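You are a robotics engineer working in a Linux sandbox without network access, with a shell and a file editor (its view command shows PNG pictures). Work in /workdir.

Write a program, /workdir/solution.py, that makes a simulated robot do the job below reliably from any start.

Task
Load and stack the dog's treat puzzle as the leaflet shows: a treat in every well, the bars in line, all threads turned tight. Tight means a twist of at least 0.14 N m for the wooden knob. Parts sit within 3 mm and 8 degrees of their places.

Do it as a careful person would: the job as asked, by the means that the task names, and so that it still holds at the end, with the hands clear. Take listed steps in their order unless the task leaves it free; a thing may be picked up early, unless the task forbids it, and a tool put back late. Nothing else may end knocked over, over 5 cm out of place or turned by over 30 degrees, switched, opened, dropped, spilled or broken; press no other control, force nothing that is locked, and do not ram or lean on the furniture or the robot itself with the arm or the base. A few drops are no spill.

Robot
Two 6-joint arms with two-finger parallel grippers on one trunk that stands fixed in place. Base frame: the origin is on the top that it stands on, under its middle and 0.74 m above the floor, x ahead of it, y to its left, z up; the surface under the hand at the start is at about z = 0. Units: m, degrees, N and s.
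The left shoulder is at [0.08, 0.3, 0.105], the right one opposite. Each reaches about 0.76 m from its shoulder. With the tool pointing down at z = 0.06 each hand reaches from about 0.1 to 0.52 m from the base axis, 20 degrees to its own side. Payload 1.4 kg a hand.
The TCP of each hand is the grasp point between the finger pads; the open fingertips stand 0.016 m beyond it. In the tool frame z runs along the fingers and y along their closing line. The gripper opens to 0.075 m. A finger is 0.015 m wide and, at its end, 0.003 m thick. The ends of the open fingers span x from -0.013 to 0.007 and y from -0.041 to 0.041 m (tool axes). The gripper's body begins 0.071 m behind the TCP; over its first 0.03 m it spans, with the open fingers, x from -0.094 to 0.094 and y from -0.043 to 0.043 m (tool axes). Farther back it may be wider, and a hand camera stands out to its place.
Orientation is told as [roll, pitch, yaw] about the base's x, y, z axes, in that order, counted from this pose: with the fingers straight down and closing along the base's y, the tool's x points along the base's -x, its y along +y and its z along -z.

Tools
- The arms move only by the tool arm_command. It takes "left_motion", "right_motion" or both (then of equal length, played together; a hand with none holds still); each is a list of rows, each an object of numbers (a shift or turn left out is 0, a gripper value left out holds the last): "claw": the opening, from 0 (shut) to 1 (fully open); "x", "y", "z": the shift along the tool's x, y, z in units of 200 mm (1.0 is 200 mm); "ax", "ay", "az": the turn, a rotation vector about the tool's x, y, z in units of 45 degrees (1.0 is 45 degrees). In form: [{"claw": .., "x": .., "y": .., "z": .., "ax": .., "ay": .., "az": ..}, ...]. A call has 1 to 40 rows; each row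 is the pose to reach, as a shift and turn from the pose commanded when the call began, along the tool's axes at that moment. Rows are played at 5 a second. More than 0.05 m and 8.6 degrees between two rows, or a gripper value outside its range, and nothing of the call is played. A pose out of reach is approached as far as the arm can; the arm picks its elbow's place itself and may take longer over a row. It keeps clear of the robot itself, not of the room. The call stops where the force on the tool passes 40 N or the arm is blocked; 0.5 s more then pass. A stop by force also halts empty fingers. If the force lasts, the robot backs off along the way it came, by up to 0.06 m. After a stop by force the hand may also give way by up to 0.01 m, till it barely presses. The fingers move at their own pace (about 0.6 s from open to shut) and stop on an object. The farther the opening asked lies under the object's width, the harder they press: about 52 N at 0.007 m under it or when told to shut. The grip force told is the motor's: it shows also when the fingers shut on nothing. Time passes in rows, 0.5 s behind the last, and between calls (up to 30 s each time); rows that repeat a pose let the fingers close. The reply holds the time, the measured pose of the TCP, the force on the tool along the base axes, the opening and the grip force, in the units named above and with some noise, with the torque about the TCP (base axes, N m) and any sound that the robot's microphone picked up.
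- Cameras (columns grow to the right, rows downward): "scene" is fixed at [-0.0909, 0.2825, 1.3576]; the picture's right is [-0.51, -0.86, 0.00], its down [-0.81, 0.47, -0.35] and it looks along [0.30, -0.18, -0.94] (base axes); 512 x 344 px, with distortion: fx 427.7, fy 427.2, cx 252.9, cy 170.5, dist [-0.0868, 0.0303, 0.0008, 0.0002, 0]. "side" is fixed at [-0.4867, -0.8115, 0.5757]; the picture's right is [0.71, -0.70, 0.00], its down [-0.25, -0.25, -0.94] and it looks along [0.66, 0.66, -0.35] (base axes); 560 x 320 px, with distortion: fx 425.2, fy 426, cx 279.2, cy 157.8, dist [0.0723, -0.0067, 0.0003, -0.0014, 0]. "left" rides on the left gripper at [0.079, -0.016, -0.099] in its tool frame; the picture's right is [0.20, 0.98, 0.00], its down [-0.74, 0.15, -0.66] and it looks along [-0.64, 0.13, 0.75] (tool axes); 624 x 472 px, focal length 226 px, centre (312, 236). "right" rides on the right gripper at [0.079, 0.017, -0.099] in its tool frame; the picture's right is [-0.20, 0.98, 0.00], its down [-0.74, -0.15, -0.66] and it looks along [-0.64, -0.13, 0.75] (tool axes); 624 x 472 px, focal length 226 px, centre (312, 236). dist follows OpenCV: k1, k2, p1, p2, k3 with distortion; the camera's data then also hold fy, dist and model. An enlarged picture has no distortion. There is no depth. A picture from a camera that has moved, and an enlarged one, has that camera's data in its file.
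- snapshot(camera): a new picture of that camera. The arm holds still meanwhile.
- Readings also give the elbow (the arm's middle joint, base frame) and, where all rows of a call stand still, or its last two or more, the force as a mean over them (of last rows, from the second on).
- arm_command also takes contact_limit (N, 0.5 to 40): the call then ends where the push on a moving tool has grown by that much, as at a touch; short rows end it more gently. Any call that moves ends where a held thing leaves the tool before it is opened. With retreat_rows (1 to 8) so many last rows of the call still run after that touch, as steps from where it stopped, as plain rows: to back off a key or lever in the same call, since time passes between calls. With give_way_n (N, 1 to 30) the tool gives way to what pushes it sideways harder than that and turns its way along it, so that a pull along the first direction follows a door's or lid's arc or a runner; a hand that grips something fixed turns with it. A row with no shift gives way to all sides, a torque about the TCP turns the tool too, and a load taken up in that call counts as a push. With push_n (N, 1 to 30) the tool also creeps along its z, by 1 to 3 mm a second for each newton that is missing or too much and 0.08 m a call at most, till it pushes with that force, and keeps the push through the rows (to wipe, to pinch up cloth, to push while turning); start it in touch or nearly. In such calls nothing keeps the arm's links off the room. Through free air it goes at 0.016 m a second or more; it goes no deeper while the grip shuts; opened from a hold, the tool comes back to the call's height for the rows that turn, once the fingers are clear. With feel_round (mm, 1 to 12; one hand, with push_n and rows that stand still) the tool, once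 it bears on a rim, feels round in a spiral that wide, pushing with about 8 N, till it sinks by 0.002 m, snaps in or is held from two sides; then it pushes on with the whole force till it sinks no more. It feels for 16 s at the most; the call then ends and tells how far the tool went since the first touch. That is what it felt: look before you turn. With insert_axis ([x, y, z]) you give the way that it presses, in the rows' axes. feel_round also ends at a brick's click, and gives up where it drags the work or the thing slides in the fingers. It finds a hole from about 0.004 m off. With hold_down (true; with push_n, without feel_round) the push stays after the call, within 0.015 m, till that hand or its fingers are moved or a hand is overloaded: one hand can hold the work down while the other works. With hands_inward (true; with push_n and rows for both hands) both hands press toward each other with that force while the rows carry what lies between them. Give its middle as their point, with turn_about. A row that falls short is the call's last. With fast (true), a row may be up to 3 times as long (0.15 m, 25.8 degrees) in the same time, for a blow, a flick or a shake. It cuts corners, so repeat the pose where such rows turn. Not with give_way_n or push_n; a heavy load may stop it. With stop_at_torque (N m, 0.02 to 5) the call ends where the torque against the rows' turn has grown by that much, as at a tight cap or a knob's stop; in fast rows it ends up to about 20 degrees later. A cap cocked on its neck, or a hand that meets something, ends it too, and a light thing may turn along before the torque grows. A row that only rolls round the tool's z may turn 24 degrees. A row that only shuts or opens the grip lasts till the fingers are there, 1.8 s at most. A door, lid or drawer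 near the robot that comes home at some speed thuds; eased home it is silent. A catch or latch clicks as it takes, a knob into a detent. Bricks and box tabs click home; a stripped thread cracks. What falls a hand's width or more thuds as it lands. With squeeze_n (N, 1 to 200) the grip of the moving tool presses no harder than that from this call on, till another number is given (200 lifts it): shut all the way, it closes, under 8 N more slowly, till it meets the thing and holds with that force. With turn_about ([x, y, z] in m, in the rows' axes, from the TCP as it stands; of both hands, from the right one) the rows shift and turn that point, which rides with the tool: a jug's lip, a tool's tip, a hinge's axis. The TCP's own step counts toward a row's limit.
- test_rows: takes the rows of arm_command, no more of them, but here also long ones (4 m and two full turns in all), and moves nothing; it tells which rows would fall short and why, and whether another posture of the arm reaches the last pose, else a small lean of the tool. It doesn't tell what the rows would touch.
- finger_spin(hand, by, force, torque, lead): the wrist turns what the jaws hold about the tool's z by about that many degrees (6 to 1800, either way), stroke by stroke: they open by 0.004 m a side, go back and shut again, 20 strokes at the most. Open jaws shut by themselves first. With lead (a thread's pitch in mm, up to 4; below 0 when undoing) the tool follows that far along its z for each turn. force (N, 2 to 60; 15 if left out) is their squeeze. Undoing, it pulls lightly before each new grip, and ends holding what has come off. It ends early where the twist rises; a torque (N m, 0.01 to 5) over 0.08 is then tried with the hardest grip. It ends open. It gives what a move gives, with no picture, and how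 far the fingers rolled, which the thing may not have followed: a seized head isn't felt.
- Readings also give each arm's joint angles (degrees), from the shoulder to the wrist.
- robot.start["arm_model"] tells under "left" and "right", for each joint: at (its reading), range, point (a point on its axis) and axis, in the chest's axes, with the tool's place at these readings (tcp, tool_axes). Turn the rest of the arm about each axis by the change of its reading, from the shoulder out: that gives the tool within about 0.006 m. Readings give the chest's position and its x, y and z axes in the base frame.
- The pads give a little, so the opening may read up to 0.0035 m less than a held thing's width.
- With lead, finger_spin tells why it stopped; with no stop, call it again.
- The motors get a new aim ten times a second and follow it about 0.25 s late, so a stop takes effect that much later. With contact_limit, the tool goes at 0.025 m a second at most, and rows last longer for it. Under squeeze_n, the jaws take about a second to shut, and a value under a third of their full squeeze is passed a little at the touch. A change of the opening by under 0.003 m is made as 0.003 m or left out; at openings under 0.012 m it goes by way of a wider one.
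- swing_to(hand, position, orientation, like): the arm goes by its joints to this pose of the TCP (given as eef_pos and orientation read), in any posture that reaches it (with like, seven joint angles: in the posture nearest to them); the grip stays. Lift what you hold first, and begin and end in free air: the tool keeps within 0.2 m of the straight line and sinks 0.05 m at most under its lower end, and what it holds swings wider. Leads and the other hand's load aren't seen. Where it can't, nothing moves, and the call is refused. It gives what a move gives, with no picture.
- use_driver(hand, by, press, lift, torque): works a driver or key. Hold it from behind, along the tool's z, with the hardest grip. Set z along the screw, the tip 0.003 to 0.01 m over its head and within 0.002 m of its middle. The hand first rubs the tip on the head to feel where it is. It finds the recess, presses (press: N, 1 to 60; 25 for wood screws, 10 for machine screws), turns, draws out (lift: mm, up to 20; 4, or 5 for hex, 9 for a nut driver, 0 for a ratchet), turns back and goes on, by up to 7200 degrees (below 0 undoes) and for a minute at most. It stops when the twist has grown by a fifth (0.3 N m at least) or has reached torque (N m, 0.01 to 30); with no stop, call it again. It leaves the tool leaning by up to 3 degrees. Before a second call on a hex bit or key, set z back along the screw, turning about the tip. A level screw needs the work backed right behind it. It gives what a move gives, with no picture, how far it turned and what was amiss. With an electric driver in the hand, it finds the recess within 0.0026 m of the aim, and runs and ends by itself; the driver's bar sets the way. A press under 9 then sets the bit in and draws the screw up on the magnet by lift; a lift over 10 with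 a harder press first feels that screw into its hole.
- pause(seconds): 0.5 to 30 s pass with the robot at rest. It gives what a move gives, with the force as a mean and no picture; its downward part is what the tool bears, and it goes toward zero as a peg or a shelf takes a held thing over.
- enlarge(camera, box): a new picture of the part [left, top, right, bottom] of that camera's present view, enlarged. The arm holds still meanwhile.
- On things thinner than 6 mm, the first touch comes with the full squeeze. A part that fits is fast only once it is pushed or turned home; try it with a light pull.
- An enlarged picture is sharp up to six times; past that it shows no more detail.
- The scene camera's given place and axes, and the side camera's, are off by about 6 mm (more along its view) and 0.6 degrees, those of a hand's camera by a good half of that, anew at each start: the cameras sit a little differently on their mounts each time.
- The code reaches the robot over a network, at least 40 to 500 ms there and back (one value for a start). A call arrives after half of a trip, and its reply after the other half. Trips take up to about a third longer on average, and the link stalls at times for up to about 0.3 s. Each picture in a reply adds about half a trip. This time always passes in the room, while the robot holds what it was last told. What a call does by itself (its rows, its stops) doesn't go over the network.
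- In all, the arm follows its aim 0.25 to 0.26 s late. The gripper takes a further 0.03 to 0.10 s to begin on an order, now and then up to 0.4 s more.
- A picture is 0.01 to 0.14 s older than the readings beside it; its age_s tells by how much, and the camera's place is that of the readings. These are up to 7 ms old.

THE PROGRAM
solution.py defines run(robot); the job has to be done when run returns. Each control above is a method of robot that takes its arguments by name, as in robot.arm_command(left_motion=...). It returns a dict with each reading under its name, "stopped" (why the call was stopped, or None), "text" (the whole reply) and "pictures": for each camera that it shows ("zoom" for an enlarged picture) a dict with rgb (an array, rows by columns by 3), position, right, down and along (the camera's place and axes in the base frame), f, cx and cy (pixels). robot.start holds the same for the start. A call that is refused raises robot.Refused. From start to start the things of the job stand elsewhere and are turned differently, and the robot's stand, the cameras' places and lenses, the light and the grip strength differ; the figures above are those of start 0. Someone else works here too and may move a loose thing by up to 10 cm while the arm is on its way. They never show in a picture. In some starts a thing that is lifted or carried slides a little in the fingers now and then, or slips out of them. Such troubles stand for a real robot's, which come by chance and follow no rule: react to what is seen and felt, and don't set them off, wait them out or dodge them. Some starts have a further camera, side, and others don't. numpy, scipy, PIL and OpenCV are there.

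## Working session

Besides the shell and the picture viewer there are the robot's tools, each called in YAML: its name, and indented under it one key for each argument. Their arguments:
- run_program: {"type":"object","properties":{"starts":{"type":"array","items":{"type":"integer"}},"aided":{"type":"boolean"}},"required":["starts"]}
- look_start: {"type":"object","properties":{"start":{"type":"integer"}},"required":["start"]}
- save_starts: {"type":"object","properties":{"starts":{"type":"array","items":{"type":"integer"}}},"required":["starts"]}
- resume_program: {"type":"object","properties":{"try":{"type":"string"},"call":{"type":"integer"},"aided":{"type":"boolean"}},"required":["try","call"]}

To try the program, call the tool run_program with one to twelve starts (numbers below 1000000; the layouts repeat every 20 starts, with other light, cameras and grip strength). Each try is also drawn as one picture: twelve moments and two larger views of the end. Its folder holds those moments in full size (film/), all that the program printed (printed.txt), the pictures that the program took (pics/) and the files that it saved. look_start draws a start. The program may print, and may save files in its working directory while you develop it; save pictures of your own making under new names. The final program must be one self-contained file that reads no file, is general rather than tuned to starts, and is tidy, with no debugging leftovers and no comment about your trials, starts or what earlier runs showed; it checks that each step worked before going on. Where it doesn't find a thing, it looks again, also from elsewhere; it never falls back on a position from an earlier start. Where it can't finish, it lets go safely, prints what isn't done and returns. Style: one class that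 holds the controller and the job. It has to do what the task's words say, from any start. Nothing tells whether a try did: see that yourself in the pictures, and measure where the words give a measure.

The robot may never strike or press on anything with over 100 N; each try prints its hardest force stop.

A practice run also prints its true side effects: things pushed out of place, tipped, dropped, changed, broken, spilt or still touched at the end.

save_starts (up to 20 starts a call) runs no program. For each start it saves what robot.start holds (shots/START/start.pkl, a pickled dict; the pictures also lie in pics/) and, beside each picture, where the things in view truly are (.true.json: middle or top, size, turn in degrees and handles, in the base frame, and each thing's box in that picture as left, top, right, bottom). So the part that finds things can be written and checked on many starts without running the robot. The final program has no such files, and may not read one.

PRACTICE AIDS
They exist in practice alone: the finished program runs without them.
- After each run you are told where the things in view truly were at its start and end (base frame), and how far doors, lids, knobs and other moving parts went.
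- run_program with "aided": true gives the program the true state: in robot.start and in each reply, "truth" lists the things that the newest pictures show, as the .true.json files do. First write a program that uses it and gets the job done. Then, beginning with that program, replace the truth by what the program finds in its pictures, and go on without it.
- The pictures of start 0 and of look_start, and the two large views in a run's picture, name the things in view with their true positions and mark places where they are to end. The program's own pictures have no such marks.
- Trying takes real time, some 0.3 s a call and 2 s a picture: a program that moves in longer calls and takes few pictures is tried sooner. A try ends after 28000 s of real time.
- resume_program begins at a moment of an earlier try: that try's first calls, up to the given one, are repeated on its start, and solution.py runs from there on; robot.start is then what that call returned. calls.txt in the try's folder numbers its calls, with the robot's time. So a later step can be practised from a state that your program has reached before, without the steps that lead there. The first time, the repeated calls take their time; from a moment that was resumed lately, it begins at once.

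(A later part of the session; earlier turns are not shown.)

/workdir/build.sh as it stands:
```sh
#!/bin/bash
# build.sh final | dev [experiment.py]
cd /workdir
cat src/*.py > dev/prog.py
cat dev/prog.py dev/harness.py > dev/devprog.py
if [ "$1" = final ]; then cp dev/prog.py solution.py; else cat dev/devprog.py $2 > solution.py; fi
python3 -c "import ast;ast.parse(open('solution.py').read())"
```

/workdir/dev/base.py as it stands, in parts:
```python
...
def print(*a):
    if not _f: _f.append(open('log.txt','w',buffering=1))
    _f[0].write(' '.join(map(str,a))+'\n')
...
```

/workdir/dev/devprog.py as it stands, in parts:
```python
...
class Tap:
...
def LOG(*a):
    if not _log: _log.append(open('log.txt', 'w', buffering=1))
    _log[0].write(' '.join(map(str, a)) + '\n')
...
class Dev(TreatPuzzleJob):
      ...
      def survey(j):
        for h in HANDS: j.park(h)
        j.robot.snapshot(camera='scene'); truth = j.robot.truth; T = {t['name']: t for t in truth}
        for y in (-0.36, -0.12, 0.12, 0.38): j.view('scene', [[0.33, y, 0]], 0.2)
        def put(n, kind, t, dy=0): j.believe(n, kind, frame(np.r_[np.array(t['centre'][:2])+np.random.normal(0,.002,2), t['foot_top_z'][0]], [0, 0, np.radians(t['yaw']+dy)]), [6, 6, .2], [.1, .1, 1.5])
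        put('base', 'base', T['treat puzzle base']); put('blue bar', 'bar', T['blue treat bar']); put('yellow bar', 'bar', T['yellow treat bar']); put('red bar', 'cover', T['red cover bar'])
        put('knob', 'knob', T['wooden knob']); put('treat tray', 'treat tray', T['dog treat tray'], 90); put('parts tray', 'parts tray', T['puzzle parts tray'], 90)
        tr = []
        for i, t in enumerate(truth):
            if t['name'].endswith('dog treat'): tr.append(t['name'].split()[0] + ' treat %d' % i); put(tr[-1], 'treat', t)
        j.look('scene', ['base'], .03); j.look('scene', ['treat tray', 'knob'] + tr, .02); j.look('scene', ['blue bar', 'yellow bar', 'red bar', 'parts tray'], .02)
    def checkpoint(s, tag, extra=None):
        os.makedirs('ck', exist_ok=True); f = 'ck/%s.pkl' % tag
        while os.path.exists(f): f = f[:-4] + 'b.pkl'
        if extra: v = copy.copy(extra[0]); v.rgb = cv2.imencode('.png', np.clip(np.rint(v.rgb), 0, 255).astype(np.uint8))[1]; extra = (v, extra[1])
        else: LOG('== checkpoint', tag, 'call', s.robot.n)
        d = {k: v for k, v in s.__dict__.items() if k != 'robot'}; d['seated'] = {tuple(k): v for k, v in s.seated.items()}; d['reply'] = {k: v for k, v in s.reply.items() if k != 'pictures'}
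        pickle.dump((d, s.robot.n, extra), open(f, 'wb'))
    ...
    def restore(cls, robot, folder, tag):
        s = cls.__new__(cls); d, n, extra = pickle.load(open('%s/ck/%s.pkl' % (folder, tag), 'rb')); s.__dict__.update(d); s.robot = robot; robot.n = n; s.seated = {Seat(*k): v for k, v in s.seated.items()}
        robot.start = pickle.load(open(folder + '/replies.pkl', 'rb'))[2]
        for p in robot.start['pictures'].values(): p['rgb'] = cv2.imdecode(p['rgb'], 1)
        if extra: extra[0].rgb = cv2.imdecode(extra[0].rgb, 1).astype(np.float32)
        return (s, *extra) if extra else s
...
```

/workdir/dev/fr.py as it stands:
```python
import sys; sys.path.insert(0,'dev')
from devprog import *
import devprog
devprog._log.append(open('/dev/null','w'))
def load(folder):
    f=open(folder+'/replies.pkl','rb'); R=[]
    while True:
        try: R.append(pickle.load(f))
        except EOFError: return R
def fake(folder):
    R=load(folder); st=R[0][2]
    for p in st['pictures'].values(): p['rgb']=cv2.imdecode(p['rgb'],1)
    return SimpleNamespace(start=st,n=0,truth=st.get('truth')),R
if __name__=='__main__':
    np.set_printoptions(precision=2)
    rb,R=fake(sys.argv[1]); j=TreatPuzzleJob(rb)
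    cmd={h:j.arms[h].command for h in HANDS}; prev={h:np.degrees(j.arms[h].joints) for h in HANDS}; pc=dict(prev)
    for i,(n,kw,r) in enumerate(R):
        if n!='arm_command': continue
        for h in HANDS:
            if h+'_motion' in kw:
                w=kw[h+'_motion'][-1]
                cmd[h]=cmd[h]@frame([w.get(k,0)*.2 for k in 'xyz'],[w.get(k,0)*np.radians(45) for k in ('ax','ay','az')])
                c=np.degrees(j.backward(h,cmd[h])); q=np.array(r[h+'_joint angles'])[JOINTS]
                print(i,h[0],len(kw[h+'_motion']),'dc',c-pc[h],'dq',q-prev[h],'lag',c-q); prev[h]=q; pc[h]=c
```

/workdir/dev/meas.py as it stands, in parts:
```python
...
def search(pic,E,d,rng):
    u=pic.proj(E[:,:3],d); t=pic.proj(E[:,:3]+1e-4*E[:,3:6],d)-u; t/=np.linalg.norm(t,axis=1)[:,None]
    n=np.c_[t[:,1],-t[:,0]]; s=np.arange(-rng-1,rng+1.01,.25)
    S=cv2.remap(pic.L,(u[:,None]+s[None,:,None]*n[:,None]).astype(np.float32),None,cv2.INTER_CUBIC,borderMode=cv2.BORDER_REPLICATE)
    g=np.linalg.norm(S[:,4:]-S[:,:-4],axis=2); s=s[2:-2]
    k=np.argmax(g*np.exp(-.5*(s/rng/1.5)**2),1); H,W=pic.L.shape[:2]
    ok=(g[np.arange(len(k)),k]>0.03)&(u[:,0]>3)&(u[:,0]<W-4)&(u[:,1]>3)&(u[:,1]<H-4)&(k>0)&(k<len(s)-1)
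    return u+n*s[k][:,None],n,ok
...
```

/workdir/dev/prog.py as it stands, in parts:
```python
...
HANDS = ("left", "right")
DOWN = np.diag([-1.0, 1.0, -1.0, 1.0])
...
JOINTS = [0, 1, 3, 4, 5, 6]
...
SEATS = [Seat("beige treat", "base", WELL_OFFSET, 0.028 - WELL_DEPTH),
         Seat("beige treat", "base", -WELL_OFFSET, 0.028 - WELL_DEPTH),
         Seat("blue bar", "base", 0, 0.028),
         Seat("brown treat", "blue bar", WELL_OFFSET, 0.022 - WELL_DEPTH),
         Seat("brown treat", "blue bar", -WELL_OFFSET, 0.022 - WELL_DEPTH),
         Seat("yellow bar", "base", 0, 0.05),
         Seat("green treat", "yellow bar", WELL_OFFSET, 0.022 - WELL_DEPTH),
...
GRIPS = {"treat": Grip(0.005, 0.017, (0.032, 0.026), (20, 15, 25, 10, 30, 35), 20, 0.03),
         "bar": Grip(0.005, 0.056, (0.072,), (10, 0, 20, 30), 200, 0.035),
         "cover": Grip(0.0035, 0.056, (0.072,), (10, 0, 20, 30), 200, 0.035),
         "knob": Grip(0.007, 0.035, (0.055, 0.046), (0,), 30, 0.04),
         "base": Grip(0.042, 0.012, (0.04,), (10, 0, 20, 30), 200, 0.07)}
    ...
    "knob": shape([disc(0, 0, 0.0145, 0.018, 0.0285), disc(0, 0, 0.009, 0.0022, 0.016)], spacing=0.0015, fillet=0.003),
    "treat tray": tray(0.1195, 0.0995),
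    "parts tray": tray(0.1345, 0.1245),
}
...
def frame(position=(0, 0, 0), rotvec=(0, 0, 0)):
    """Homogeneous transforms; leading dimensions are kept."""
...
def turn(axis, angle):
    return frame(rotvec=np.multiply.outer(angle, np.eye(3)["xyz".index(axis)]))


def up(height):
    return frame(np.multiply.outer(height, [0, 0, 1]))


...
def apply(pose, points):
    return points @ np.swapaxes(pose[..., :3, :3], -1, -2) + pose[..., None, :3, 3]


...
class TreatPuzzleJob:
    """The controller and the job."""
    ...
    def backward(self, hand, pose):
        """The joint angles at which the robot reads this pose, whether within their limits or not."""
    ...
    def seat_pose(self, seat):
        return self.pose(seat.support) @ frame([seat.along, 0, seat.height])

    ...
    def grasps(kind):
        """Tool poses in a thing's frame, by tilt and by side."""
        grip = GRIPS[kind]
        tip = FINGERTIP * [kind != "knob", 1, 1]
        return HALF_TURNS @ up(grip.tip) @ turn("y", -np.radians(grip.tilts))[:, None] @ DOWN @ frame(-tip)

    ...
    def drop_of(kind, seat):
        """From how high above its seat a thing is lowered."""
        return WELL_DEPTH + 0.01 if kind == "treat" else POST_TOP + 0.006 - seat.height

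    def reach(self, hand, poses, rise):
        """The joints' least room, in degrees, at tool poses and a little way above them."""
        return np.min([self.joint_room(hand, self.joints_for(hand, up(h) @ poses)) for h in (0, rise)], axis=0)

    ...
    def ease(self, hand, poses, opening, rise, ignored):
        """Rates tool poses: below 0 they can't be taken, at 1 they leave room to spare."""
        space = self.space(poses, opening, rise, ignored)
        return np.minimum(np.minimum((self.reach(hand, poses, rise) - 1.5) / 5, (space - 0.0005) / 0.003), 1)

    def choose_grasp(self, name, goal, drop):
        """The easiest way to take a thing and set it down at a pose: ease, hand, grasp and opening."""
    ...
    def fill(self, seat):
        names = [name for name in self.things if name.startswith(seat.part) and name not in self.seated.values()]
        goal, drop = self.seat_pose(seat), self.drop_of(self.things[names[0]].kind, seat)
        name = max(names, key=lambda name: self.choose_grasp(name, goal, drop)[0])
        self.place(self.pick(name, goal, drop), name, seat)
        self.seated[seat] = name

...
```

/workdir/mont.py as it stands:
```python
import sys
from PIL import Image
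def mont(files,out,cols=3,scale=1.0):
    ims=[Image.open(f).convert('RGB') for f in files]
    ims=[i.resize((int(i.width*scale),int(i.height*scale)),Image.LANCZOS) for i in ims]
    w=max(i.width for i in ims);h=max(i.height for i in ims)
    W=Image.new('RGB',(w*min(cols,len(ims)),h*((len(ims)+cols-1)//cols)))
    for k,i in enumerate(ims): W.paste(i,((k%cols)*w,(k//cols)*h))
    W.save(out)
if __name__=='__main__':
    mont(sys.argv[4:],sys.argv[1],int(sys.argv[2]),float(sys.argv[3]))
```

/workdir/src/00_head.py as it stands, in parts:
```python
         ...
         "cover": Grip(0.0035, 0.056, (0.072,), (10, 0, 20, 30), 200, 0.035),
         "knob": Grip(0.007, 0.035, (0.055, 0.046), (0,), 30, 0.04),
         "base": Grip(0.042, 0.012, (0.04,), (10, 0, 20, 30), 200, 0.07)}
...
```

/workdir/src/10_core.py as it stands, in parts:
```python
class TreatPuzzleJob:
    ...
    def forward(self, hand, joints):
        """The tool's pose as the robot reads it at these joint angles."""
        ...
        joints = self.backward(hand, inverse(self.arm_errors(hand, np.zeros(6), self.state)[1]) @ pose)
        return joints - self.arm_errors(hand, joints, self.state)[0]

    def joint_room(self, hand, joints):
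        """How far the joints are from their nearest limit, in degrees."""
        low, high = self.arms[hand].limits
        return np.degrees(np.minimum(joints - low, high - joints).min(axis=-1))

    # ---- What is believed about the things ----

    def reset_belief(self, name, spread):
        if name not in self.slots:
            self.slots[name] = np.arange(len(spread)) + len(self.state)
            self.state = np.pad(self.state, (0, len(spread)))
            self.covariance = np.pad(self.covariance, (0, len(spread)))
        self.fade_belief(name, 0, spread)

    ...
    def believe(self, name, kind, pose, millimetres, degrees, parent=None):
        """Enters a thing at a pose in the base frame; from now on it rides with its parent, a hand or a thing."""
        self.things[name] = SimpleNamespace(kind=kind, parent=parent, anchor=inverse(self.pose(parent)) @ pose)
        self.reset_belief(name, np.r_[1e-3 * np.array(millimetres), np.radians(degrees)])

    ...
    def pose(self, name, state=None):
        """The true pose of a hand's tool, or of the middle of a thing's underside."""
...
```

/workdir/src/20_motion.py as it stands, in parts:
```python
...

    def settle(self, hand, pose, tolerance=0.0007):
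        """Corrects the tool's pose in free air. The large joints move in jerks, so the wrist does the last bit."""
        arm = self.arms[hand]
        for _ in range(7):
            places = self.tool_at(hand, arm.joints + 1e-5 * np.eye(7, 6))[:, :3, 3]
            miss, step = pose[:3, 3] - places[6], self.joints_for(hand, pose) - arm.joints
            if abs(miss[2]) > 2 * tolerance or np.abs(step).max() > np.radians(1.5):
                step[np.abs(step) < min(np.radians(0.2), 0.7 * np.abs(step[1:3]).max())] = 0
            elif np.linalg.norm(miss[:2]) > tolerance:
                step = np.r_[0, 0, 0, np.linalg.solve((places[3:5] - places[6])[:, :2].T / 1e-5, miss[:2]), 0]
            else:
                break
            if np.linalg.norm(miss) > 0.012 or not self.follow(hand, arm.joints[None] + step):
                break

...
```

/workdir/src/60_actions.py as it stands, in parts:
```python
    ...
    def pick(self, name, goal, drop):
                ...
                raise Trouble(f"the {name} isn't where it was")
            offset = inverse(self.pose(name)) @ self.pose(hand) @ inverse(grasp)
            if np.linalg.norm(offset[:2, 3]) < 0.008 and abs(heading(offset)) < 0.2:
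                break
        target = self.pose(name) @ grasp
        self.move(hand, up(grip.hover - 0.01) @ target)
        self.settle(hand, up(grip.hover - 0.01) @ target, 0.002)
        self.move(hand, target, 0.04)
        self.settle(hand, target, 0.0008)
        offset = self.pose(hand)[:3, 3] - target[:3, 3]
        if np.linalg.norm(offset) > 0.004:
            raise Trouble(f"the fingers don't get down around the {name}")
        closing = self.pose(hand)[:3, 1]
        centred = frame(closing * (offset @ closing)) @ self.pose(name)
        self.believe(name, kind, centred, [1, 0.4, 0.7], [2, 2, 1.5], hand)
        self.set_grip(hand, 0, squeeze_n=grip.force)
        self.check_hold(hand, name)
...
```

```bash
cd /workdir && export OMP_NUM_THREADS=1 && cat > dev/m9.py <<'EOF'
from fr import *
import re
from scipy.optimize import least_squares
o=pickle.load(open('runs/011_start8/self.pkl','rb')); rb,R=fake('runs/011_start8'); j=TreatPuzzleJob(rb); arm=j.arms['right']
np.set_printoptions(precision=3); rng=np.random.default_rng(0)
for part,own in ((o[:27]+o[28:90],1),(o[90:],0)):
    ok=[];bad=[]
    for P,Q,t in part:
        m=re.search(r'\(row (\d+): ([^;]*)',t); k=int(m[1])-1 if m else 21
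        ok+=list(P[max(0,k-2):k])
        if m and 'meet' in m[2] and k: bad.append((P[k]+P[k-1])/2)
    ok,bad=np.array(ok),np.array(bad)
    def f(P,x):
        S=x[2:].reshape(-1,4); p=apply(P,S[:,:3])
        if own: d=p-arm.foot*[1,1,0]; d[...,2]=np.maximum(d[...,2]-x[0],0); return (np.linalg.norm(d,axis=-1)-S[:,3]).min(1)
        return (np.hypot(p[...,0]-x[0],p[...,1]-x[1])-S[:,3]).min(1)
    for K in (2,3):
        best=None
        for it in range(25):
            x0=np.r_[(.12 if own else -.02),0,np.array([[.07,0,-.109,.06],[-.045,0,-.085,.12],[0,0,0,.08]])[:K].ravel()]; x1=x0+rng.normal(0,.015,len(x0))
            r=least_squares(lambda x:np.r_[f(bad,x),np.minimum(f(ok,x),0),.05*(x-x0)],x1)
            if best is None or r.cost<best.cost: best=r
        print(own,best.x[:2],best.x[2:].reshape(-1,4).tolist().__repr__()[:0],best.x[2:],np.percentile(f(bad,best.x),[0,10,90,100]),f(ok,best.x).min())
EOF
python3 dev/m9.py | sed 's/  */ /g'
```

```text
1 [0.089 0. ] [ 0.091 0.022 -0.088 0.077 -0.038 0.002 -0.05 0.14 ] [-0.014 -0.008 0.008 0.021] -0.0088150380135254
1 [ 0.086 -0. ] [ 0.093 0.021 -0.085 0.076 -0.036 0.004 -0.039 0.137 0.004 -0.09 -0.068 0.054] [-0.012 -0.007 0.008 0.02 ] -0.007210219644400717
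0 [-0.018 -0.011] [ 0.083 0.019 -0.128 0.042 -0.05 0.014 -0.123 0.091] [-0.015 -0.012 0.018 0.024] -0.010622675784623531
0 [-0.004 -0.017] [ 0.079 0.009 -0.127 0.035 -0.035 0.033 -0.074 0.072 0.003 -0.045 -0.009 0.058] [-0.014 -0.009 0.017 0.022] -0.009079626584453198
```

View /workdir/runs/010_start8/film.png

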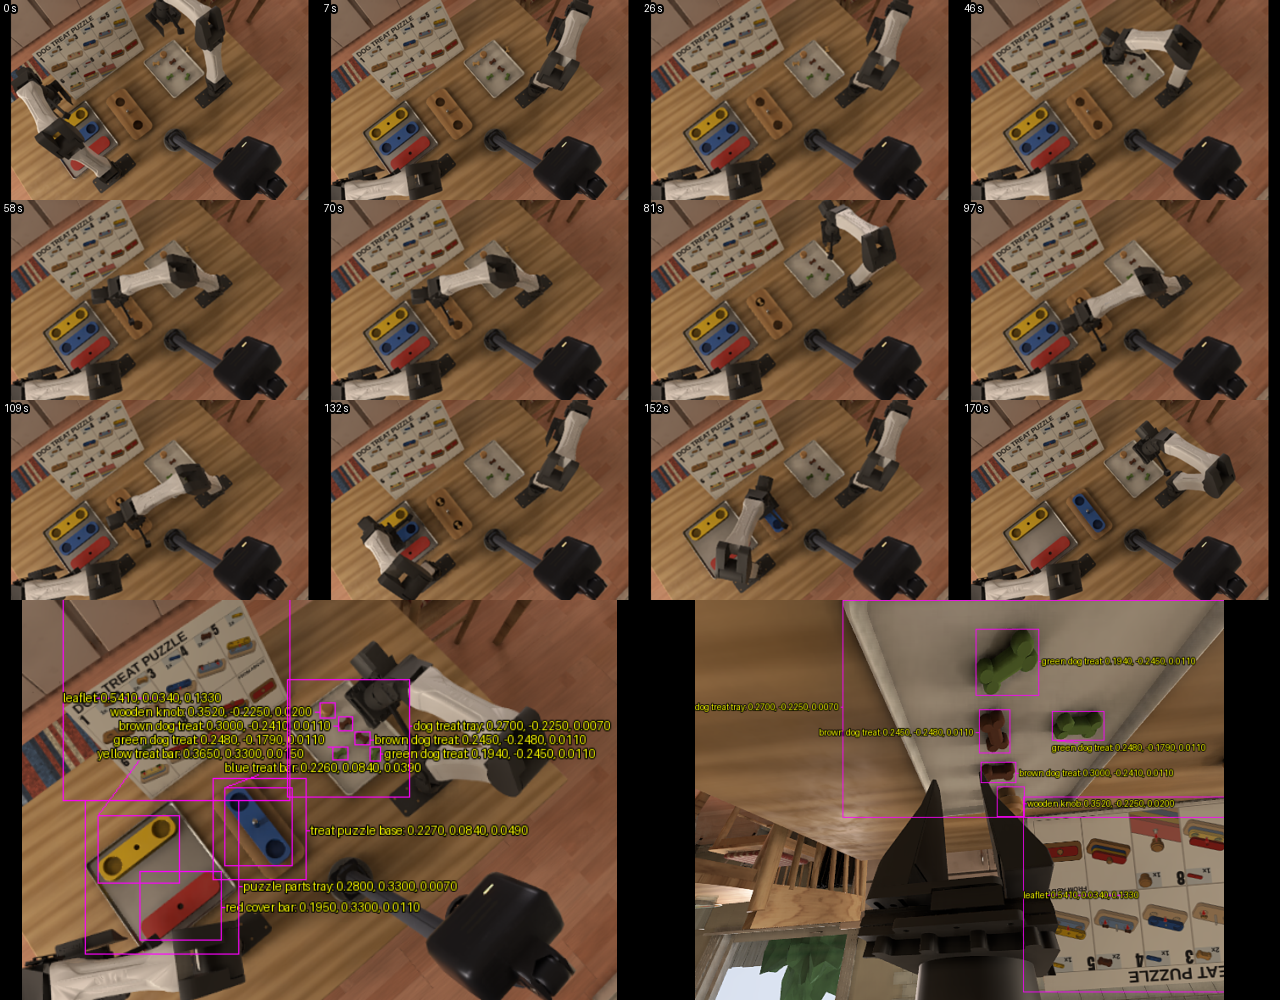

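```bash
cd /workdir && export OMP_NUM_THREADS=1 && python3 - <<'EOF'
p='src/10_core.py'; s=open(p).read()
a=s.index('    def joint_room'); b=s.index('    # ---- What is believed')
s=s[:a]+'''    def joint_room(self, hand, joints):
        """How far the joints are from a limit, in degrees; 4 mm from the robot's own body count as a degree."""
        arm = self.arms[hand]
        spheres = apply(self.forward(hand, joints), np.array([[0.091, self.mounts[hand][1, 3], -0.088],
                                                              [-0.038, 0, -0.05]]))
        from_foot = np.linalg.norm(spheres - np.clip(spheres, [*arm.foot[:2], 0], [*arm.foot[:2], 0.09]), axis=-1)
        from_trunk = np.linalg.norm(spheres[..., :2], axis=-1)
        body = np.minimum(from_foot - [0.077, 0.14], from_trunk - [0.05, 0.09]).min(axis=-1)
        limits = np.minimum(joints - arm.limits[0], arm.limits[1] - joints).min(axis=-1)
        return np.minimum(np.degrees(limits), body / 0.004)

'''+s[b:]
open(p,'w').write(s)
p='src/20_motion.py'; s=open(p).read()
s=s.replace("tolerance=0.0007","tolerance=0.001").replace("for _ in range(7):\n            places","for _ in range(5):\n            places").replace("abs(miss[2]) > 2 * tolerance","abs(miss[2]) > 1.5 * tolerance")
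open(p,'w').write(s)
p='src/60_actions.py'; s=open(p).read()
s=s.replace("self.settle(hand, target, 0.0008)","self.settle(hand, target, 0.0012)")
open(p,'w').write(s)
EOF
./build.sh dev; cat > dev/m10.py <<'EOF'
from fr import *
import json,glob
def world(L,pitch=(0,0)):
    st=pickle.load(open('shots/%d/start.pkl'%L,'rb')); j=TreatPuzzleJob(SimpleNamespace(start=st)); truth={}
    for f in glob.glob('shots/%d/pics/*.true.json'%L):
        d=json.load(open(f)); d=d if isinstance(d,list) else d['things']
        for t in d: truth[(t['name'],tuple(t['centre']))]=t
    truth=list(truth.values()); T={t['name']:t for t in truth}
    def put(n, kind, t, dy=0): j.believe(n, kind, frame(np.r_[t['centre'][:2], t['foot_top_z'][0]], [0, 0, np.radians(t['yaw']+dy)]), [6, 6, .2], [.1, .1, 1.5])
    for n,k,tn,dy in (('base','base','treat puzzle base',0),('blue bar','bar','blue treat bar',0),('yellow bar','bar','yellow treat bar',0),('red bar','cover','red cover bar',0),('knob','knob','wooden knob',0),('treat tray','treat tray','dog treat tray',90),('parts tray','parts tray','puzzle parts tray',90)):
        if tn in T: put(n,k,T[tn],dy)
    for i,t in enumerate(truth):
        if t['name'].endswith('dog treat'): put(t['name'].split()[0]+' treat %d'%i,'treat',t)
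    j.leaflet_foot=T['leaflet']['centre'][0]-.095
    for h,p in zip(HANDS,pitch): j.state[j.slots[h][3]]=np.radians(p)
    return j,T
if __name__=='__main__':
  for L in range(20):
    line=''
    for p in (-5,0,5):
        j,T=world(L,(p,p)); tr=[n for n in j.things if j.things[n].kind=='treat']; G=j.grasps('treat')
        pk=np.array([np.max([j.ease('right',j.pose(n)@G,o,.03,[n]).max(1) for o in GRIPS['treat'].openings],0) for n in tr]); res=[]; lw=[]
        for seat in SEATS:
            if 'treat' in seat.part:
                e=j.ease('right',j.seat_pose(seat)@G,.022,.027,[]).max(1); res.append(e.max()); lw.append(max(e.max(),j.ease('left',j.seat_pose(seat)@G,.022,.027,[]).max()))
            elif 'bar' in seat.part and seat.part in j.things:
                k=j.things[seat.part].kind; res.append(j.choose_grasp(seat.part,j.seat_pose(seat),j.drop_of(k,seat))[0]); j.believe(seat.part,k,j.seat_pose(seat),[1]*3,[1]*3,'base')
            elif 'bar' in seat.part: res.append(9); j.believe(seat.part,'bar',j.seat_pose(seat),[1]*3,[1]*3,'base')
        res=np.array(res); K=j.pose('base')@up(.121)@turn('z',np.radians(np.arange(0,360,5)))@DOWN
        line+=' | pk %4.1f w %4.1f (%4.1f) b %4.1f k %3d %3d'%(pk.max(1).min(),res[[0,1,3,4,6,7]].min(),min(lw),res[[2,5,8]].min(),*[5*(j.reach(h,K,0)>2).sum() for h in HANDS])
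    print('%2d'%L,line)
EOF
time python3 dev/m10.py
```

```text
 0  | pk  0.0 w  1.0 ( 1.0) b  0.9 k   0   0 | pk  0.0 w  1.0 ( 1.0) b  0.9 k 100   0 | pk  0.0 w  1.0 ( 1.0) b  1.0 k 245   0
 1  | pk  0.7 w  1.0 ( 1.0) b  0.9 k   0 170 | pk  0.7 w  1.0 ( 1.0) b  0.9 k  50 245 | pk  0.7 w  1.0 ( 1.0) b  1.0 k 130 245
 2  | pk  1.0 w  1.0 ( 1.0) b  1.0 k 245  40 | pk  1.0 w  1.0 ( 1.0) b  1.0 k 245 160 | pk  1.0 w  1.0 ( 1.0) b  1.0 k 245 240
 3  | pk  0.1 w  1.0 ( 1.0) b  1.0 k 145   0 | pk  0.1 w  1.0 ( 1.0) b  1.0 k 245  20 | pk  0.1 w  1.0 ( 1.0) b  1.0 k 245 110
 4  | pk -0.2 w  0.7 ( 1.0) b  1.0 k 170   0 | pk -0.6 w  1.0 ( 1.0) b  1.0 k 245   0 | pk -0.8 w  1.0 ( 1.0) b  1.0 k 245   0
 5  | pk -0.7 w -2.7 ( 1.0) b  1.0 k 245   0 | pk -0.7 w -1.3 ( 1.0) b  1.0 k 245   0 | pk -0.7 w  0.1 ( 1.0) b  1.0 k 245   5
 6  | pk -0.8 w -0.3 ( 1.0) b  1.0 k  60   0 | pk -0.8 w  0.8 ( 1.0) b  1.0 k 200  30 | pk -0.8 w  1.0 ( 1.0) b  1.0 k 245 110
 7  | pk  1.0 w  1.0 ( 1.0) b  1.0 k 245   0 | pk  1.0 w  1.0 ( 1.0) b  1.0 k 245   0 | pk  1.0 w  1.0 ( 1.0) b  1.0 k 245  40
 8  | pk  0.4 w  1.0 ( 1.0) b  1.0 k 250   0 | pk  0.3 w  1.0 ( 1.0) b  1.0 k 250  70 | pk  0.1 w  1.0 ( 1.0) b  1.0 k 245 150
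 9  | pk  0.1 w  1.0 ( 1.0) b  1.0 k 245   0 | pk  0.1 w  1.0 ( 1.0) b  1.0 k 250   0 | pk  0.1 w  1.0 ( 1.0) b  1.0 k 250  20
10  | pk -0.8 w  0.8 ( 1.0) b  1.0 k 100   0 | pk -0.8 w  1.0 ( 1.0) b  1.0 k 245   0 | pk -0.8 w  1.0 ( 1.0) b  1.0 k 245   0
11  | pk  1.0 w -0.4 ( 1.0) b  1.0 k 100   0 | pk  1.0 w  0.3 ( 1.0) b  1.0 k 240   0 | pk  1.0 w  1.0 ( 1.0) b  1.0 k 245   0
12  | pk  1.0 w  1.0 ( 1.0) b  0.9 k   0 120 | pk  1.0 w  1.0 ( 1.0) b  0.9 k 100 245 | pk  1.0 w  1.0 ( 1.0) b  1.0 k 245 245
13  | pk  0.8 w  1.0 ( 1.0) b  0.9 k   0   0 | pk  0.8 w  1.0 ( 1.0) b  0.9 k   0   0 | pk  0.8 w  1.0 ( 1.0) b  1.0 k  50  70
14  | pk -0.1 w  1.0 ( 1.0) b  0.9 k   0  30 | pk -0.1 w  1.0 ( 1.0) b  1.0 k 100 140 | pk -0.1 w  1.0 ( 1.0) b  1.0 k 245 240
15  | pk  0.9 w  1.0 ( 1.0) b  1.0 k 245   0 | pk  0.9 w  1.0 ( 1.0) b  1.0 k 250   0 | pk  0.9 w  1.0 ( 1.0) b  1.0 k 245  10
16  | pk  1.0 w  1.0 ( 1.0) b  1.0 k 250   0 | pk  1.0 w  1.0 ( 1.0) b  1.0 k 245  85 | pk  1.0 w  1.0 ( 1.0) b  1.0 k 245 190
17  | pk  0.7 w  1.0 ( 1.0) b  0.9 k  40 165 | pk  0.3 w  1.0 ( 1.0) b  1.0 k 140 245 | pk  0.1 w  1.0 ( 1.0) b  1.0 k 245 245
18  | pk  1.0 w  1.0 ( 1.0) b  1.0 k 150   0 | pk  1.0 w  1.0 ( 1.0) b  1.0 k 245  30 | pk  1.0 w  1.0 ( 1.0) b  1.0 k 245 100
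19  | pk  0.9 w  1.0 ( 1.0) b  0.9 k   0  70 | pk  0.9 w  1.0 ( 1.0) b  1.0 k  80 245 | pk  0.9 w  1.0 ( 1.0) b  1.0 k 190 240
real	1m22.000s
user	1m14.299s
sys	0m7.664s
```

```bash
cd /workdir && sed -i 's/(0.055, 0.046), (0,), 30/(0.055, 0.046), (0, 10, 20, 30), 30/' src/00_head.py && cat > dev/r.py <<'EOF'
def run(robot):
    j = Dev.restore(Tap(robot), '/workdir/runs/010_start8', 's3')
    try:
        for seat in SEATS[3:]: j.fill(seat)
    except Exception: LOG(traceback.format_exc()); print('EXC', traceback.format_exc()[-200:])
    j.checkpoint('end')
EOF
./build.sh dev dev/r.py
```

```text
(no output)
```

resume_program:
  try: "010_start8"
  call: 84
  aided: true

```text
start 8: the program ran to its end; ended at 359 s after 93 calls; force stops 0; side effects: dp dish is still touched; picture: runs/012_start8/film.png
truly, at the start (base frame, m): treat puzzle base middle [0.227, 0.084, 0.049], turned -1.0 degrees; beige dog treat middle [0.343, -0.171, 0.011], turned -122.0 degrees; beige dog treat middle [0.305, -0.343, 0.007], turned 146.0 degrees; blue treat bar middle [0.28, 0.33, 0.015], turned -90.0 degrees; brown dog treat middle [0.3, -0.241, 0.011], turned 88.0 degrees; brown dog treat middle [0.245, -0.248, 0.011], turned 16.0 degrees; yellow treat bar middle [0.365, 0.33, 0.015], turned -90.0 degrees; green dog treat middle [0.248, -0.179, 0.011], turned -95.0 degrees; green dog treat middle [0.194, -0.245, 0.011], turned -60.0 degrees; red cover bar middle [0.195, 0.33, 0.011], turned -90.0 degrees; wooden knob middle [0.352, -0.225, 0.02], turned 90.0 degrees; puzzle parts tray middle [0.28, 0.33, 0.007], turned -90.0 degrees; dog treat tray middle [0.27, -0.225, 0.007], turned -90.0 degrees; leaflet middle [0.541, 0.034, 0.133],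 turned -90.0 degrees
truly, at the end (base frame, m): treat puzzle base middle [0.227, 0.084, 0.049], turned -1.0 degrees; beige dog treat middle [0.295, 0.084, 0.018], turned 179.0 degrees; blue treat bar middle [0.226, 0.084, 0.039], turned 179.0 degrees; brown dog treat middle [0.158, 0.086, 0.04], turned 0.0 degrees; brown dog treat middle [0.292, 0.084, 0.04], turned 0.0 degrees; yellow treat bar middle [0.226, 0.084, 0.061], turned 179.0 degrees; green dog treat middle [0.159, 0.085, 0.062], turned -180.0 degrees; green dog treat middle [0.194, -0.244, 0.011], turned -60.0 degrees; red cover bar middle [0.195, 0.33, 0.011], turned -90.0 degrees; wooden knob middle [0.352, -0.225, 0.02], turned 90.0 degrees; dog treat tray middle [0.27, -0.224, 0.007], turned -90.0 degrees; fondue pot middle [0.135, -0.27, -0.345], turned 0.0 degrees; pot tray middle [0.2, -0.345, -0.37], turned 0.0 degrees; candle holder middle [0.108, -0.397, -0.367], turned 90.0 degrees; leaflet middle [0.541, 0.034, 0.133], turned -90.0 degrees
EXC ~~~~~~~~^^^^^^^^^^^^
  File "solution.py", line 768, in pick
    raise Trouble(f"the fingers don't get down around the {name}")
<run_path>.Trouble: the fingers don't get down around the green treat 8
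```

```bash
cd /workdir && ls runs; ./L 012 "see|TROUB|!!|grip|==|pick"
```

```text
002_start13
003_start14
004_start18
005_start18
005_start19
005_start38
006_start18
007_start8
008_start8
009_start8
010_start8
011_start8
012_start8
== checkpoint s3 call 84
> pick brown treat 4 @ 84 t 159.7
 see 87 r brown treat 4 80 q=0.96 [300.7 -240.8 3.9] [0. 88.3] moved [1.3 0.9 -0.5] vs truth [0.7 0.2 -0.6] yaw 0.3 tilt 0
 grip 90 r 0 -> 0.0161 16.2
 see 93 r brown treat 4 47 q=0.89 [158. 105.9 63.3] [5.8 -1.3] moved [2. -0.2 -0.2] vs truth [1.3 0.9 0.8] yaw -0.3 tilt 4
 see 94 r base 133 q=0.75 [226.2 85.2 0. ] [0.1 -1. ] moved [1. 1.1 0.7] vs truth [-0.7 1.1 0.5] yaw -0.0 tilt 0
 see 94 r blue bar 98 q=0.78 [225.6 85.1 28.1] [0.2 179.3] moved [-0. -0.2 0.1] vs truth [-0.4 1.1 0.1] yaw 0.3 tilt 0
 grip 103 r 0.0218 -> 0.022 0.0
 see 106 r brown treat 4 88 q=0.87 [157.5 85.9 33.2] [0.1 -0.2] moved [-0.9 -0.8 0.2] vs truth [-0.4 -0.1 -0.3] yaw -0.2 tilt 0
 see 106 r blue bar 193 q=0.96 [225.5 84.7 28.1] [0.2 179.1] moved [0.2 -1.1 -0.1] vs truth [-0.5 0.7 0.1] yaw 0.1 tilt 0
== checkpoint s4 call 106
> pick brown treat 5 @ 106 t 210.1
 see 108 r brown treat 5 86 q=0.98 [245.4 -247.9 3.9] [0. 15.3] moved [1.2 0.9 -0.3] vs truth [0.4 0.1 -0.6] yaw -0.7 tilt 0
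 grip 111 r 0 -> 0.0169 16.8
 see 114 r brown treat 5 52 q=0.98 [292.7 103.7 65.5] [1.5 -1.4] moved [1.2 -0.4 1.1] vs truth [0.6 -0.1 -1. ] yaw -0.4 tilt 0
 see 115 r base 114 q=0.76 [225.7 84.7 -0. ] [0.1 -1.1] moved [-0.8 0.2 -0. ] vs truth [-1.3 0.7 0.5] yaw -0.1 tilt 0
 see 115 r blue bar 96 q=0.81 [225. 84.6 28. ] [0.2 179. ] moved [0.1 -0.2 -0.1] vs truth [-0.9 0.6 -0. ] yaw -0.0 tilt 0
 grip 126 r 0.0229 -> 0.0229 0.0
 see 129 r brown treat 5 84 q=0.79 [291.7 84.8 32.7] [0.2 0. ] moved [-1.6 0.1 -0.3] vs truth [-0.3 0.8 -0.8] yaw 0.0 tilt 0
 see 129 r blue bar 143 q=0.85 [224.9 84.6 28. ] [0.2 179. ] moved [0.2 -0.1 -0. ] vs truth [-1. 0.6 -0. ] yaw -0.0 tilt 0
== checkpoint s5 call 129
> pick yellow bar @ 129 t 249.2
 see 132 l yellow bar 185 q=0.99 [365.8 330.2 4. ] [0. -90.] moved [1.6 -0.7 -0.2] vs truth [0.8 0.2 -0. ] yaw -0.0 tilt 0
 grip 136 l 0 -> 0.0557 54.3
 see 139 l yellow bar 175 q=0.92 [224.5 43.9 104.7] [1. 179.] moved [-0.6 -0. 0.1] vs truth [0.6 -0.3 1.7] yaw 0.0 tilt 1
 see 140 l base 48 q=0.92 [225.7 84.7 -0. ] [0.1 -1.1] moved [0.4 -0.3 -0. ] vs truth [-1.2 0.6 0.5] yaw -0.1 tilt 0
 grip 145 l 0.0717 -> 0.0717 0.0
 see 148 l yellow bar 234 q=0.97 [225.9 84.5 50.1] [0.1 179. ] moved [-1.5 1.5 0.3] vs truth [-0.1 0.5 0.1] yaw -0.0 tilt 0
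 see 148 l base 198 q=0.65 [225.6 84.7 0. ] [0.1 -1.1] moved [0.3 0.1 -0. ] vs truth [-1.4 0.7 0.5] yaw -0.1 tilt 0
== checkpoint s6 call 148
> pick green treat 7 @ 148 t 288.5
 see 151 r green treat 7 80 q=0.86 [248.3 -178.6 4. ] [0. -95.] moved [1.2 1.1 -0.1] vs truth [0.3 0.4 -0.5] yaw -0.0 tilt 0
 grip 154 r 0 -> 0.0165 16.8
 see 157 r green treat 7 43 q=0.84 [156.6 107.3 85.4] [0.2 178.4] moved [-1. 0.2 1.2] vs truth [-0.4 0.3 0.9] yaw -1.6 tilt 0
 see 158 r base 114 q=0.75 [226. 84.8 0. ] [0.1 -1.1] moved [1.2 0.1 0.2] vs truth [-0.9 0.8 0.5] yaw -0.1 tilt 0
 see 158 r yellow bar 93 q=0.94 [226.1 84.1 50. ] [0.1 179.1] moved [-0.1 -0.3 -0.1] vs truth [0.1 0.1 -0. ] yaw 0.1 tilt 0
 grip 164 r 0.0225 -> 0.0224 0.0
 see 167 r green treat 7 88 q=0.84 [158.5 85.2 55.1] [0. 179.7] moved [0.8 -0.5 0.3] vs truth [-0.5 0.2 -0.4] yaw -0.3 tilt 0
 see 167 r yellow bar 227 q=0.96 [225.9 84. 50. ] [0.1 178.9] moved [-0.4 -0.1 0.1] vs truth [-0. -0. -0.] yaw -0.1 tilt 0
== checkpoint s7 call 167
> pick green treat 8 @ 167 t 335.4
 see 170 l green treat 8 70 q=1.00 [194.8 -245.2 4.1] [0. -60.1] moved [2.6 -1.5 7.3] vs truth [0.8 -0.2 -0.4] yaw -0.1 tilt 0
 see 172 l green treat 8 62 q=0.95 [193.9 -242.3 4.1] [0. -60.2] moved [-0.8 3.1 -0.7] vs truth [-0.1 2.7 -0.4] yaw -0.2 tilt 0
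 see 174 l green treat 8 71 q=0.97 [192.9 -242.5 4.1] [0. -60.4] moved [-1. -0.1 -0.5] vs truth [-1.1 2.5 -0.4] yaw -0.4 tilt 0
> TROUBLE in pick the fingers don't get down around the green treat 8
 self.place(self.pick(name, goal, drop), name, seat)
 File "solution.py", line 768, in pick
== checkpoint end call 177
```

```bash
cd /workdir && ./L 012 . 1 300 | sed -n '/checkpoint s7/,/TROUB/p'; ./L 012 "mv 1(1[6-9]|2[0-5]) "; python3 mont.py view/m.png 3 0.7 runs/012_start8/fits/{170,174,140}.jpg $(ls runs/012_start8/film/* | tail -3)
```

```text
== checkpoint s7 call 167
 grasp green treat 8 ease 0.99 left tilt 20 0.032
> pick green treat 8 @ 167 t 335.4
 grasp green treat 8 ease 0.99 left tilt 20 0.032
 mv 168 r 27 [134.1 -455.9 153.7] err [-1. 0. 0.] [-0.4 0.2 -0.4] F [1.0, -2.0, 0.7] op 0.0748
 mv 169 l 34 [188.1 -224.5 47.5] err [-1.4 -1.9 -3.6] [-0.4 0.2 0.1] F [1.5, -3.9, 0.8] op 0.0319
 see 170 l green treat 8 70 q=1.00 [194.8 -245.2 4.1] [0. -60.1] moved [2.6 -1.5 7.3] vs truth [0.8 -0.2 -0.4] yaw -0.1 tilt 0
 grasp green treat 8 ease 0.99 left tilt 20 0.032
 mv 171 l 3 [189.8 -223.9 47.6] err [0.8 2.1 -6.4] [0.7 0.1 0.2] F [-1.6, 2.2, -0.2] op 0.0319
 see 172 l green treat 8 62 q=0.95 [193.9 -242.3 4.1] [0. -60.2] moved [-0.8 3.1 -0.7] vs truth [-0.1 2.7 -0.4] yaw -0.2 tilt 0
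 grasp green treat 8 ease 0.99 left tilt 20 0.032
 mv 173 l 1 [189.4 -223.6 48.6] err [0.9 0. 1.9] [-0.3 -0.1 -0.3] F [0.2, 1.7, 1.3] op 0.0319
 see 174 l green treat 8 71 q=0.97 [192.9 -242.5 4.1] [0. -60.4] moved [-1. -0.1 -0.5] vs truth [-1.1 2.5 -0.4] yaw -0.4 tilt 0
 mv 175 l 3 [189.1 -227. 40.2] err [-0.4 2.2 -9.5] [0.6 0.2 0.2] F [1.4, -2.1, -0.3] op 0.0319
 mv 176 l 4 [190.2 -233. 22.7] err [-0.5 4.1 2.5] [0.3 0.1 -0.2] F [-0.8, 4.2, -0.3] op 0.0319
 mv 177 l 1 [190.5 -232.9 22.7] err [-1.3 5.5 -2.4] [1. 0.3 -0. ] F [0.9, -4.4, 4.6] op 0.0319
> TROUBLE in pick the fingers don't get down around the green treat 8
 mv 116 r 4 [291.4 83.3 80.5] err [-0.4 0.8 -3.2] [-0.2 0.2 0.3] F [-0.4, 0.3, 0.2] op 0.0169
 mv 117 r 1 [290.3 83.2 79.6] err [-0.4 -0.1 -3.3] [-0.3 0.3 -0.1] F [0.0, -0.6, 0.4] op 0.0169
 mv 118 r 1 [291. 83.6 79.5] err [0.7 0.6 0.4] [0.1 -0.2 -0. ] F [3.5, 3.4, 0.3] op 0.0169
 mv 119 r 5 [291.5 83.2 56.6] err [0.4 1.7 0.4] [0.2 -0.1 -0.3] F [0.6, 0.4, -0.4] op 0.0169
 mv 120 r 1 [291.6 83.2 56.9] err [-0.7 -0.9 0.2] [-0.2 0.2 0. ] F [-1.2, -1.8, -0.4] op 0.0169
 mv 121 r 1 [291.6 83.2 57.1] err [0.9 1.5 1. ] [0.3 -0.3 0. ] F [2.3, 2.1, 1.6] op 0.0169
 mv 122 r 1 [291. 83.4 55.5] err [-0.2 0.1 -1.9] [0.1 0.1 0.2] F [0.0, 0.7, 1.0] op 0.0169
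 mv 123 r 1 [290.6 83.6 55.3] err [-0.2 -0.3 -0.4] [-0.1 0. -0.1] F [-1.5, -1.4, -0.8] op 0.0169
 mv 124 r 1 [290.5 83.4 56.2] err [0.1 0.1 -0.2] [-0.1 0.1 0.1] F [1.2, 1.5, -0.2] op 0.0169
 mv 125 r 4 T [291.6 83.2 50.6] err [-0.3 1.3 2.9] [0.1 0. 0.1] F [2.1, 3.2, 2.6] op 0.0169
```

View /workdir/view/m.png

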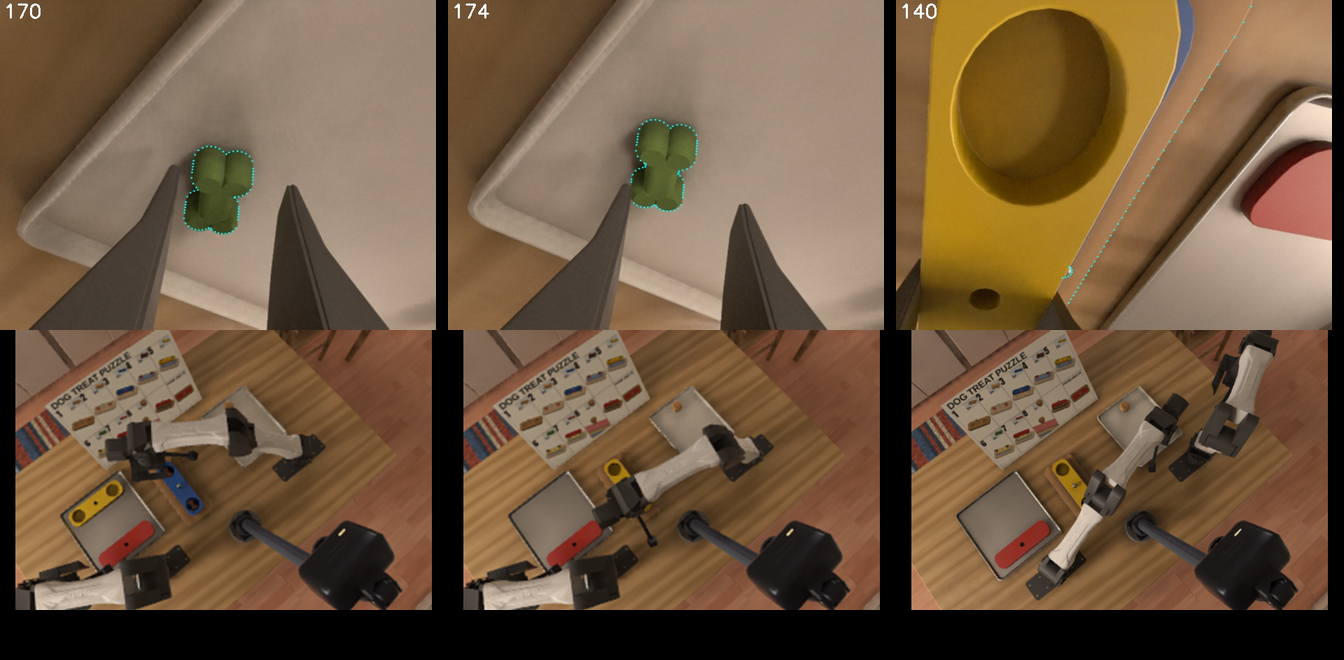

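```bash
cd /workdir && export OMP_NUM_THREADS=1 && cat > dev/m11.py <<'EOF'
from fr import *
np.set_printoptions(precision=2)
def lags(folder,resume=None):
    rb,R=fake(resume[0] if resume else folder); j=Dev.restore(rb,*resume) if resume else TreatPuzzleJob(rb); R=load(folder)
    cmd={h:j.arms[h].command for h in HANDS}; prev={h:np.degrees(j.arms[h].joints) for h in HANDS}; out=[]
    for i,(n,kw,r) in enumerate(R):
        if n=='finger_spin' or r.get('stopped') or any('out of reach' in k for k in r): break
        if n!='arm_command': continue
        for h in HANDS:
            if h+'_motion' in kw:
                W=kw[h+'_motion']; P=cmd[h]@frame([[w.get(k,0)*.2 for k in 'xyz'] for w in W],[[w.get(k,0)*np.radians(45) for k in ('ax','ay','az')] for w in W]); cmd[h]=P[-1]
                C=np.degrees(j.backward(h,P)); q=np.array(r[h+'_joint angles'])[JOINTS]
                d=C[-1]-(C[-4] if len(C)>3 else prev[h]); way=np.sign(d)*(np.abs(q-prev[h])>.25)*(np.abs(d)>.3)
                if 'x' in W[0]: out.append((i+rb.n,h,np.linalg.norm((P[-1,:3,3]-j.arms[h].foot)[:2]),way,C[-1]-q,q-prev[h],r[h+'_grip_force']))
                prev[h]=q
    return out
if __name__=='__main__':
    O=lags('runs/010_start8')+lags('runs/012_start8',('runs/010_start8','s3'))
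    for o in O[-6:]: print(o[0],o[1],round(o[2],2),o[4],o[5])
    for k in range(6):
        for w in (1,-1):
            print(k,w,[ (lambda v:'%5.2f±%.2f(%d)'%(np.mean(v),np.std(v),len(v)) if v else '-')([o[4][k] for o in O if o[3][k]==w and a<=o[2]<b and o[6]<40]) for a,b in ((0,.3),(.3,.42),(.42,.5),(.5,1))])
EOF
python3 dev/m11.py
```

```text
169 left 0.56 [ 0.11  3.52 -7.37  3.84  0.39  0.19] [143.8  82.5 -90.2  -8.7   6.7  14.8]
171 left 0.56 [-0.26  1.09 -3.31  1.18  0.21 -0.45] [-0.7  0.1 -1.1  1.3  0.2 -0.2]
173 left 0.56 [ 0.26 -0.84  2.07 -0.56  0.05 -0.06] [ 0.3  0.4 -2.8  1.3 -0.2 -0.5]
175 left 0.56 [ 0.22  0.69 -3.41  1.69 -0.08  0.25] [ 0.2 -1.2  7.1 -4.8  0.1  0.5]
176 left 0.57 [ 0.09 -0.34  1.81 -1.43  0.03 -0.15] [-0.2  1.7 -2.1  0.1 -0.1 -0.4]
177 left 0.55 [0.04 0.93 1.71 0.71 0.02 0.48] [ 0.   0.5  0.1  0.1 -0.1  0.2]
0 1 [' 0.28±0.13(5)', ' 0.25±0.18(3)', ' 0.26±0.07(2)', ' 0.18±0.08(2)']
0 -1 ['-0.44±0.26(13)', '-0.24±0.05(3)', '-0.22±0.01(3)', '-0.26±0.00(1)']
1 1 [' 0.38±0.18(15)', ' 0.63±0.22(7)', ' 0.94±0.15(4)', ' 1.20±1.42(4)']
1 -1 ['-0.42±0.18(17)', '-0.83±0.11(9)', '-0.82±0.13(4)', '-0.84±0.00(1)']
2 1 [' 0.57±0.22(25)', ' 0.52±0.26(19)', ' 0.42±0.42(8)', '-3.31±0.00(1)']
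2 -1 ['-0.66±0.16(9)', '-0.54±0.25(6)', '-0.74±0.32(9)', '-2.65±4.72(2)']
3 1 [' 0.34±0.12(9)', ' 0.22±0.32(7)', ' 0.35±0.24(8)', '-0.56±0.00(1)']
3 -1 ['-0.57±0.21(16)', '-0.40±0.26(23)', '-0.31±0.28(11)', ' 2.24±1.15(3)']
4 1 [' 0.55±0.00(1)', ' 0.28±0.10(3)', ' 0.24±0.04(3)', '-']
4 -1 ['-0.40±0.09(5)', '-0.22±0.12(5)', '-0.28±0.08(6)', '-']
5 1 [' 0.30±0.10(7)', ' 0.26±0.24(3)', ' 0.17±0.09(4)', ' 0.22±0.03(2)']
5 -1 ['-0.15±0.18(6)', '-0.41±0.22(6)', '-0.29±0.12(5)', '-0.06±0.00(1)']
```

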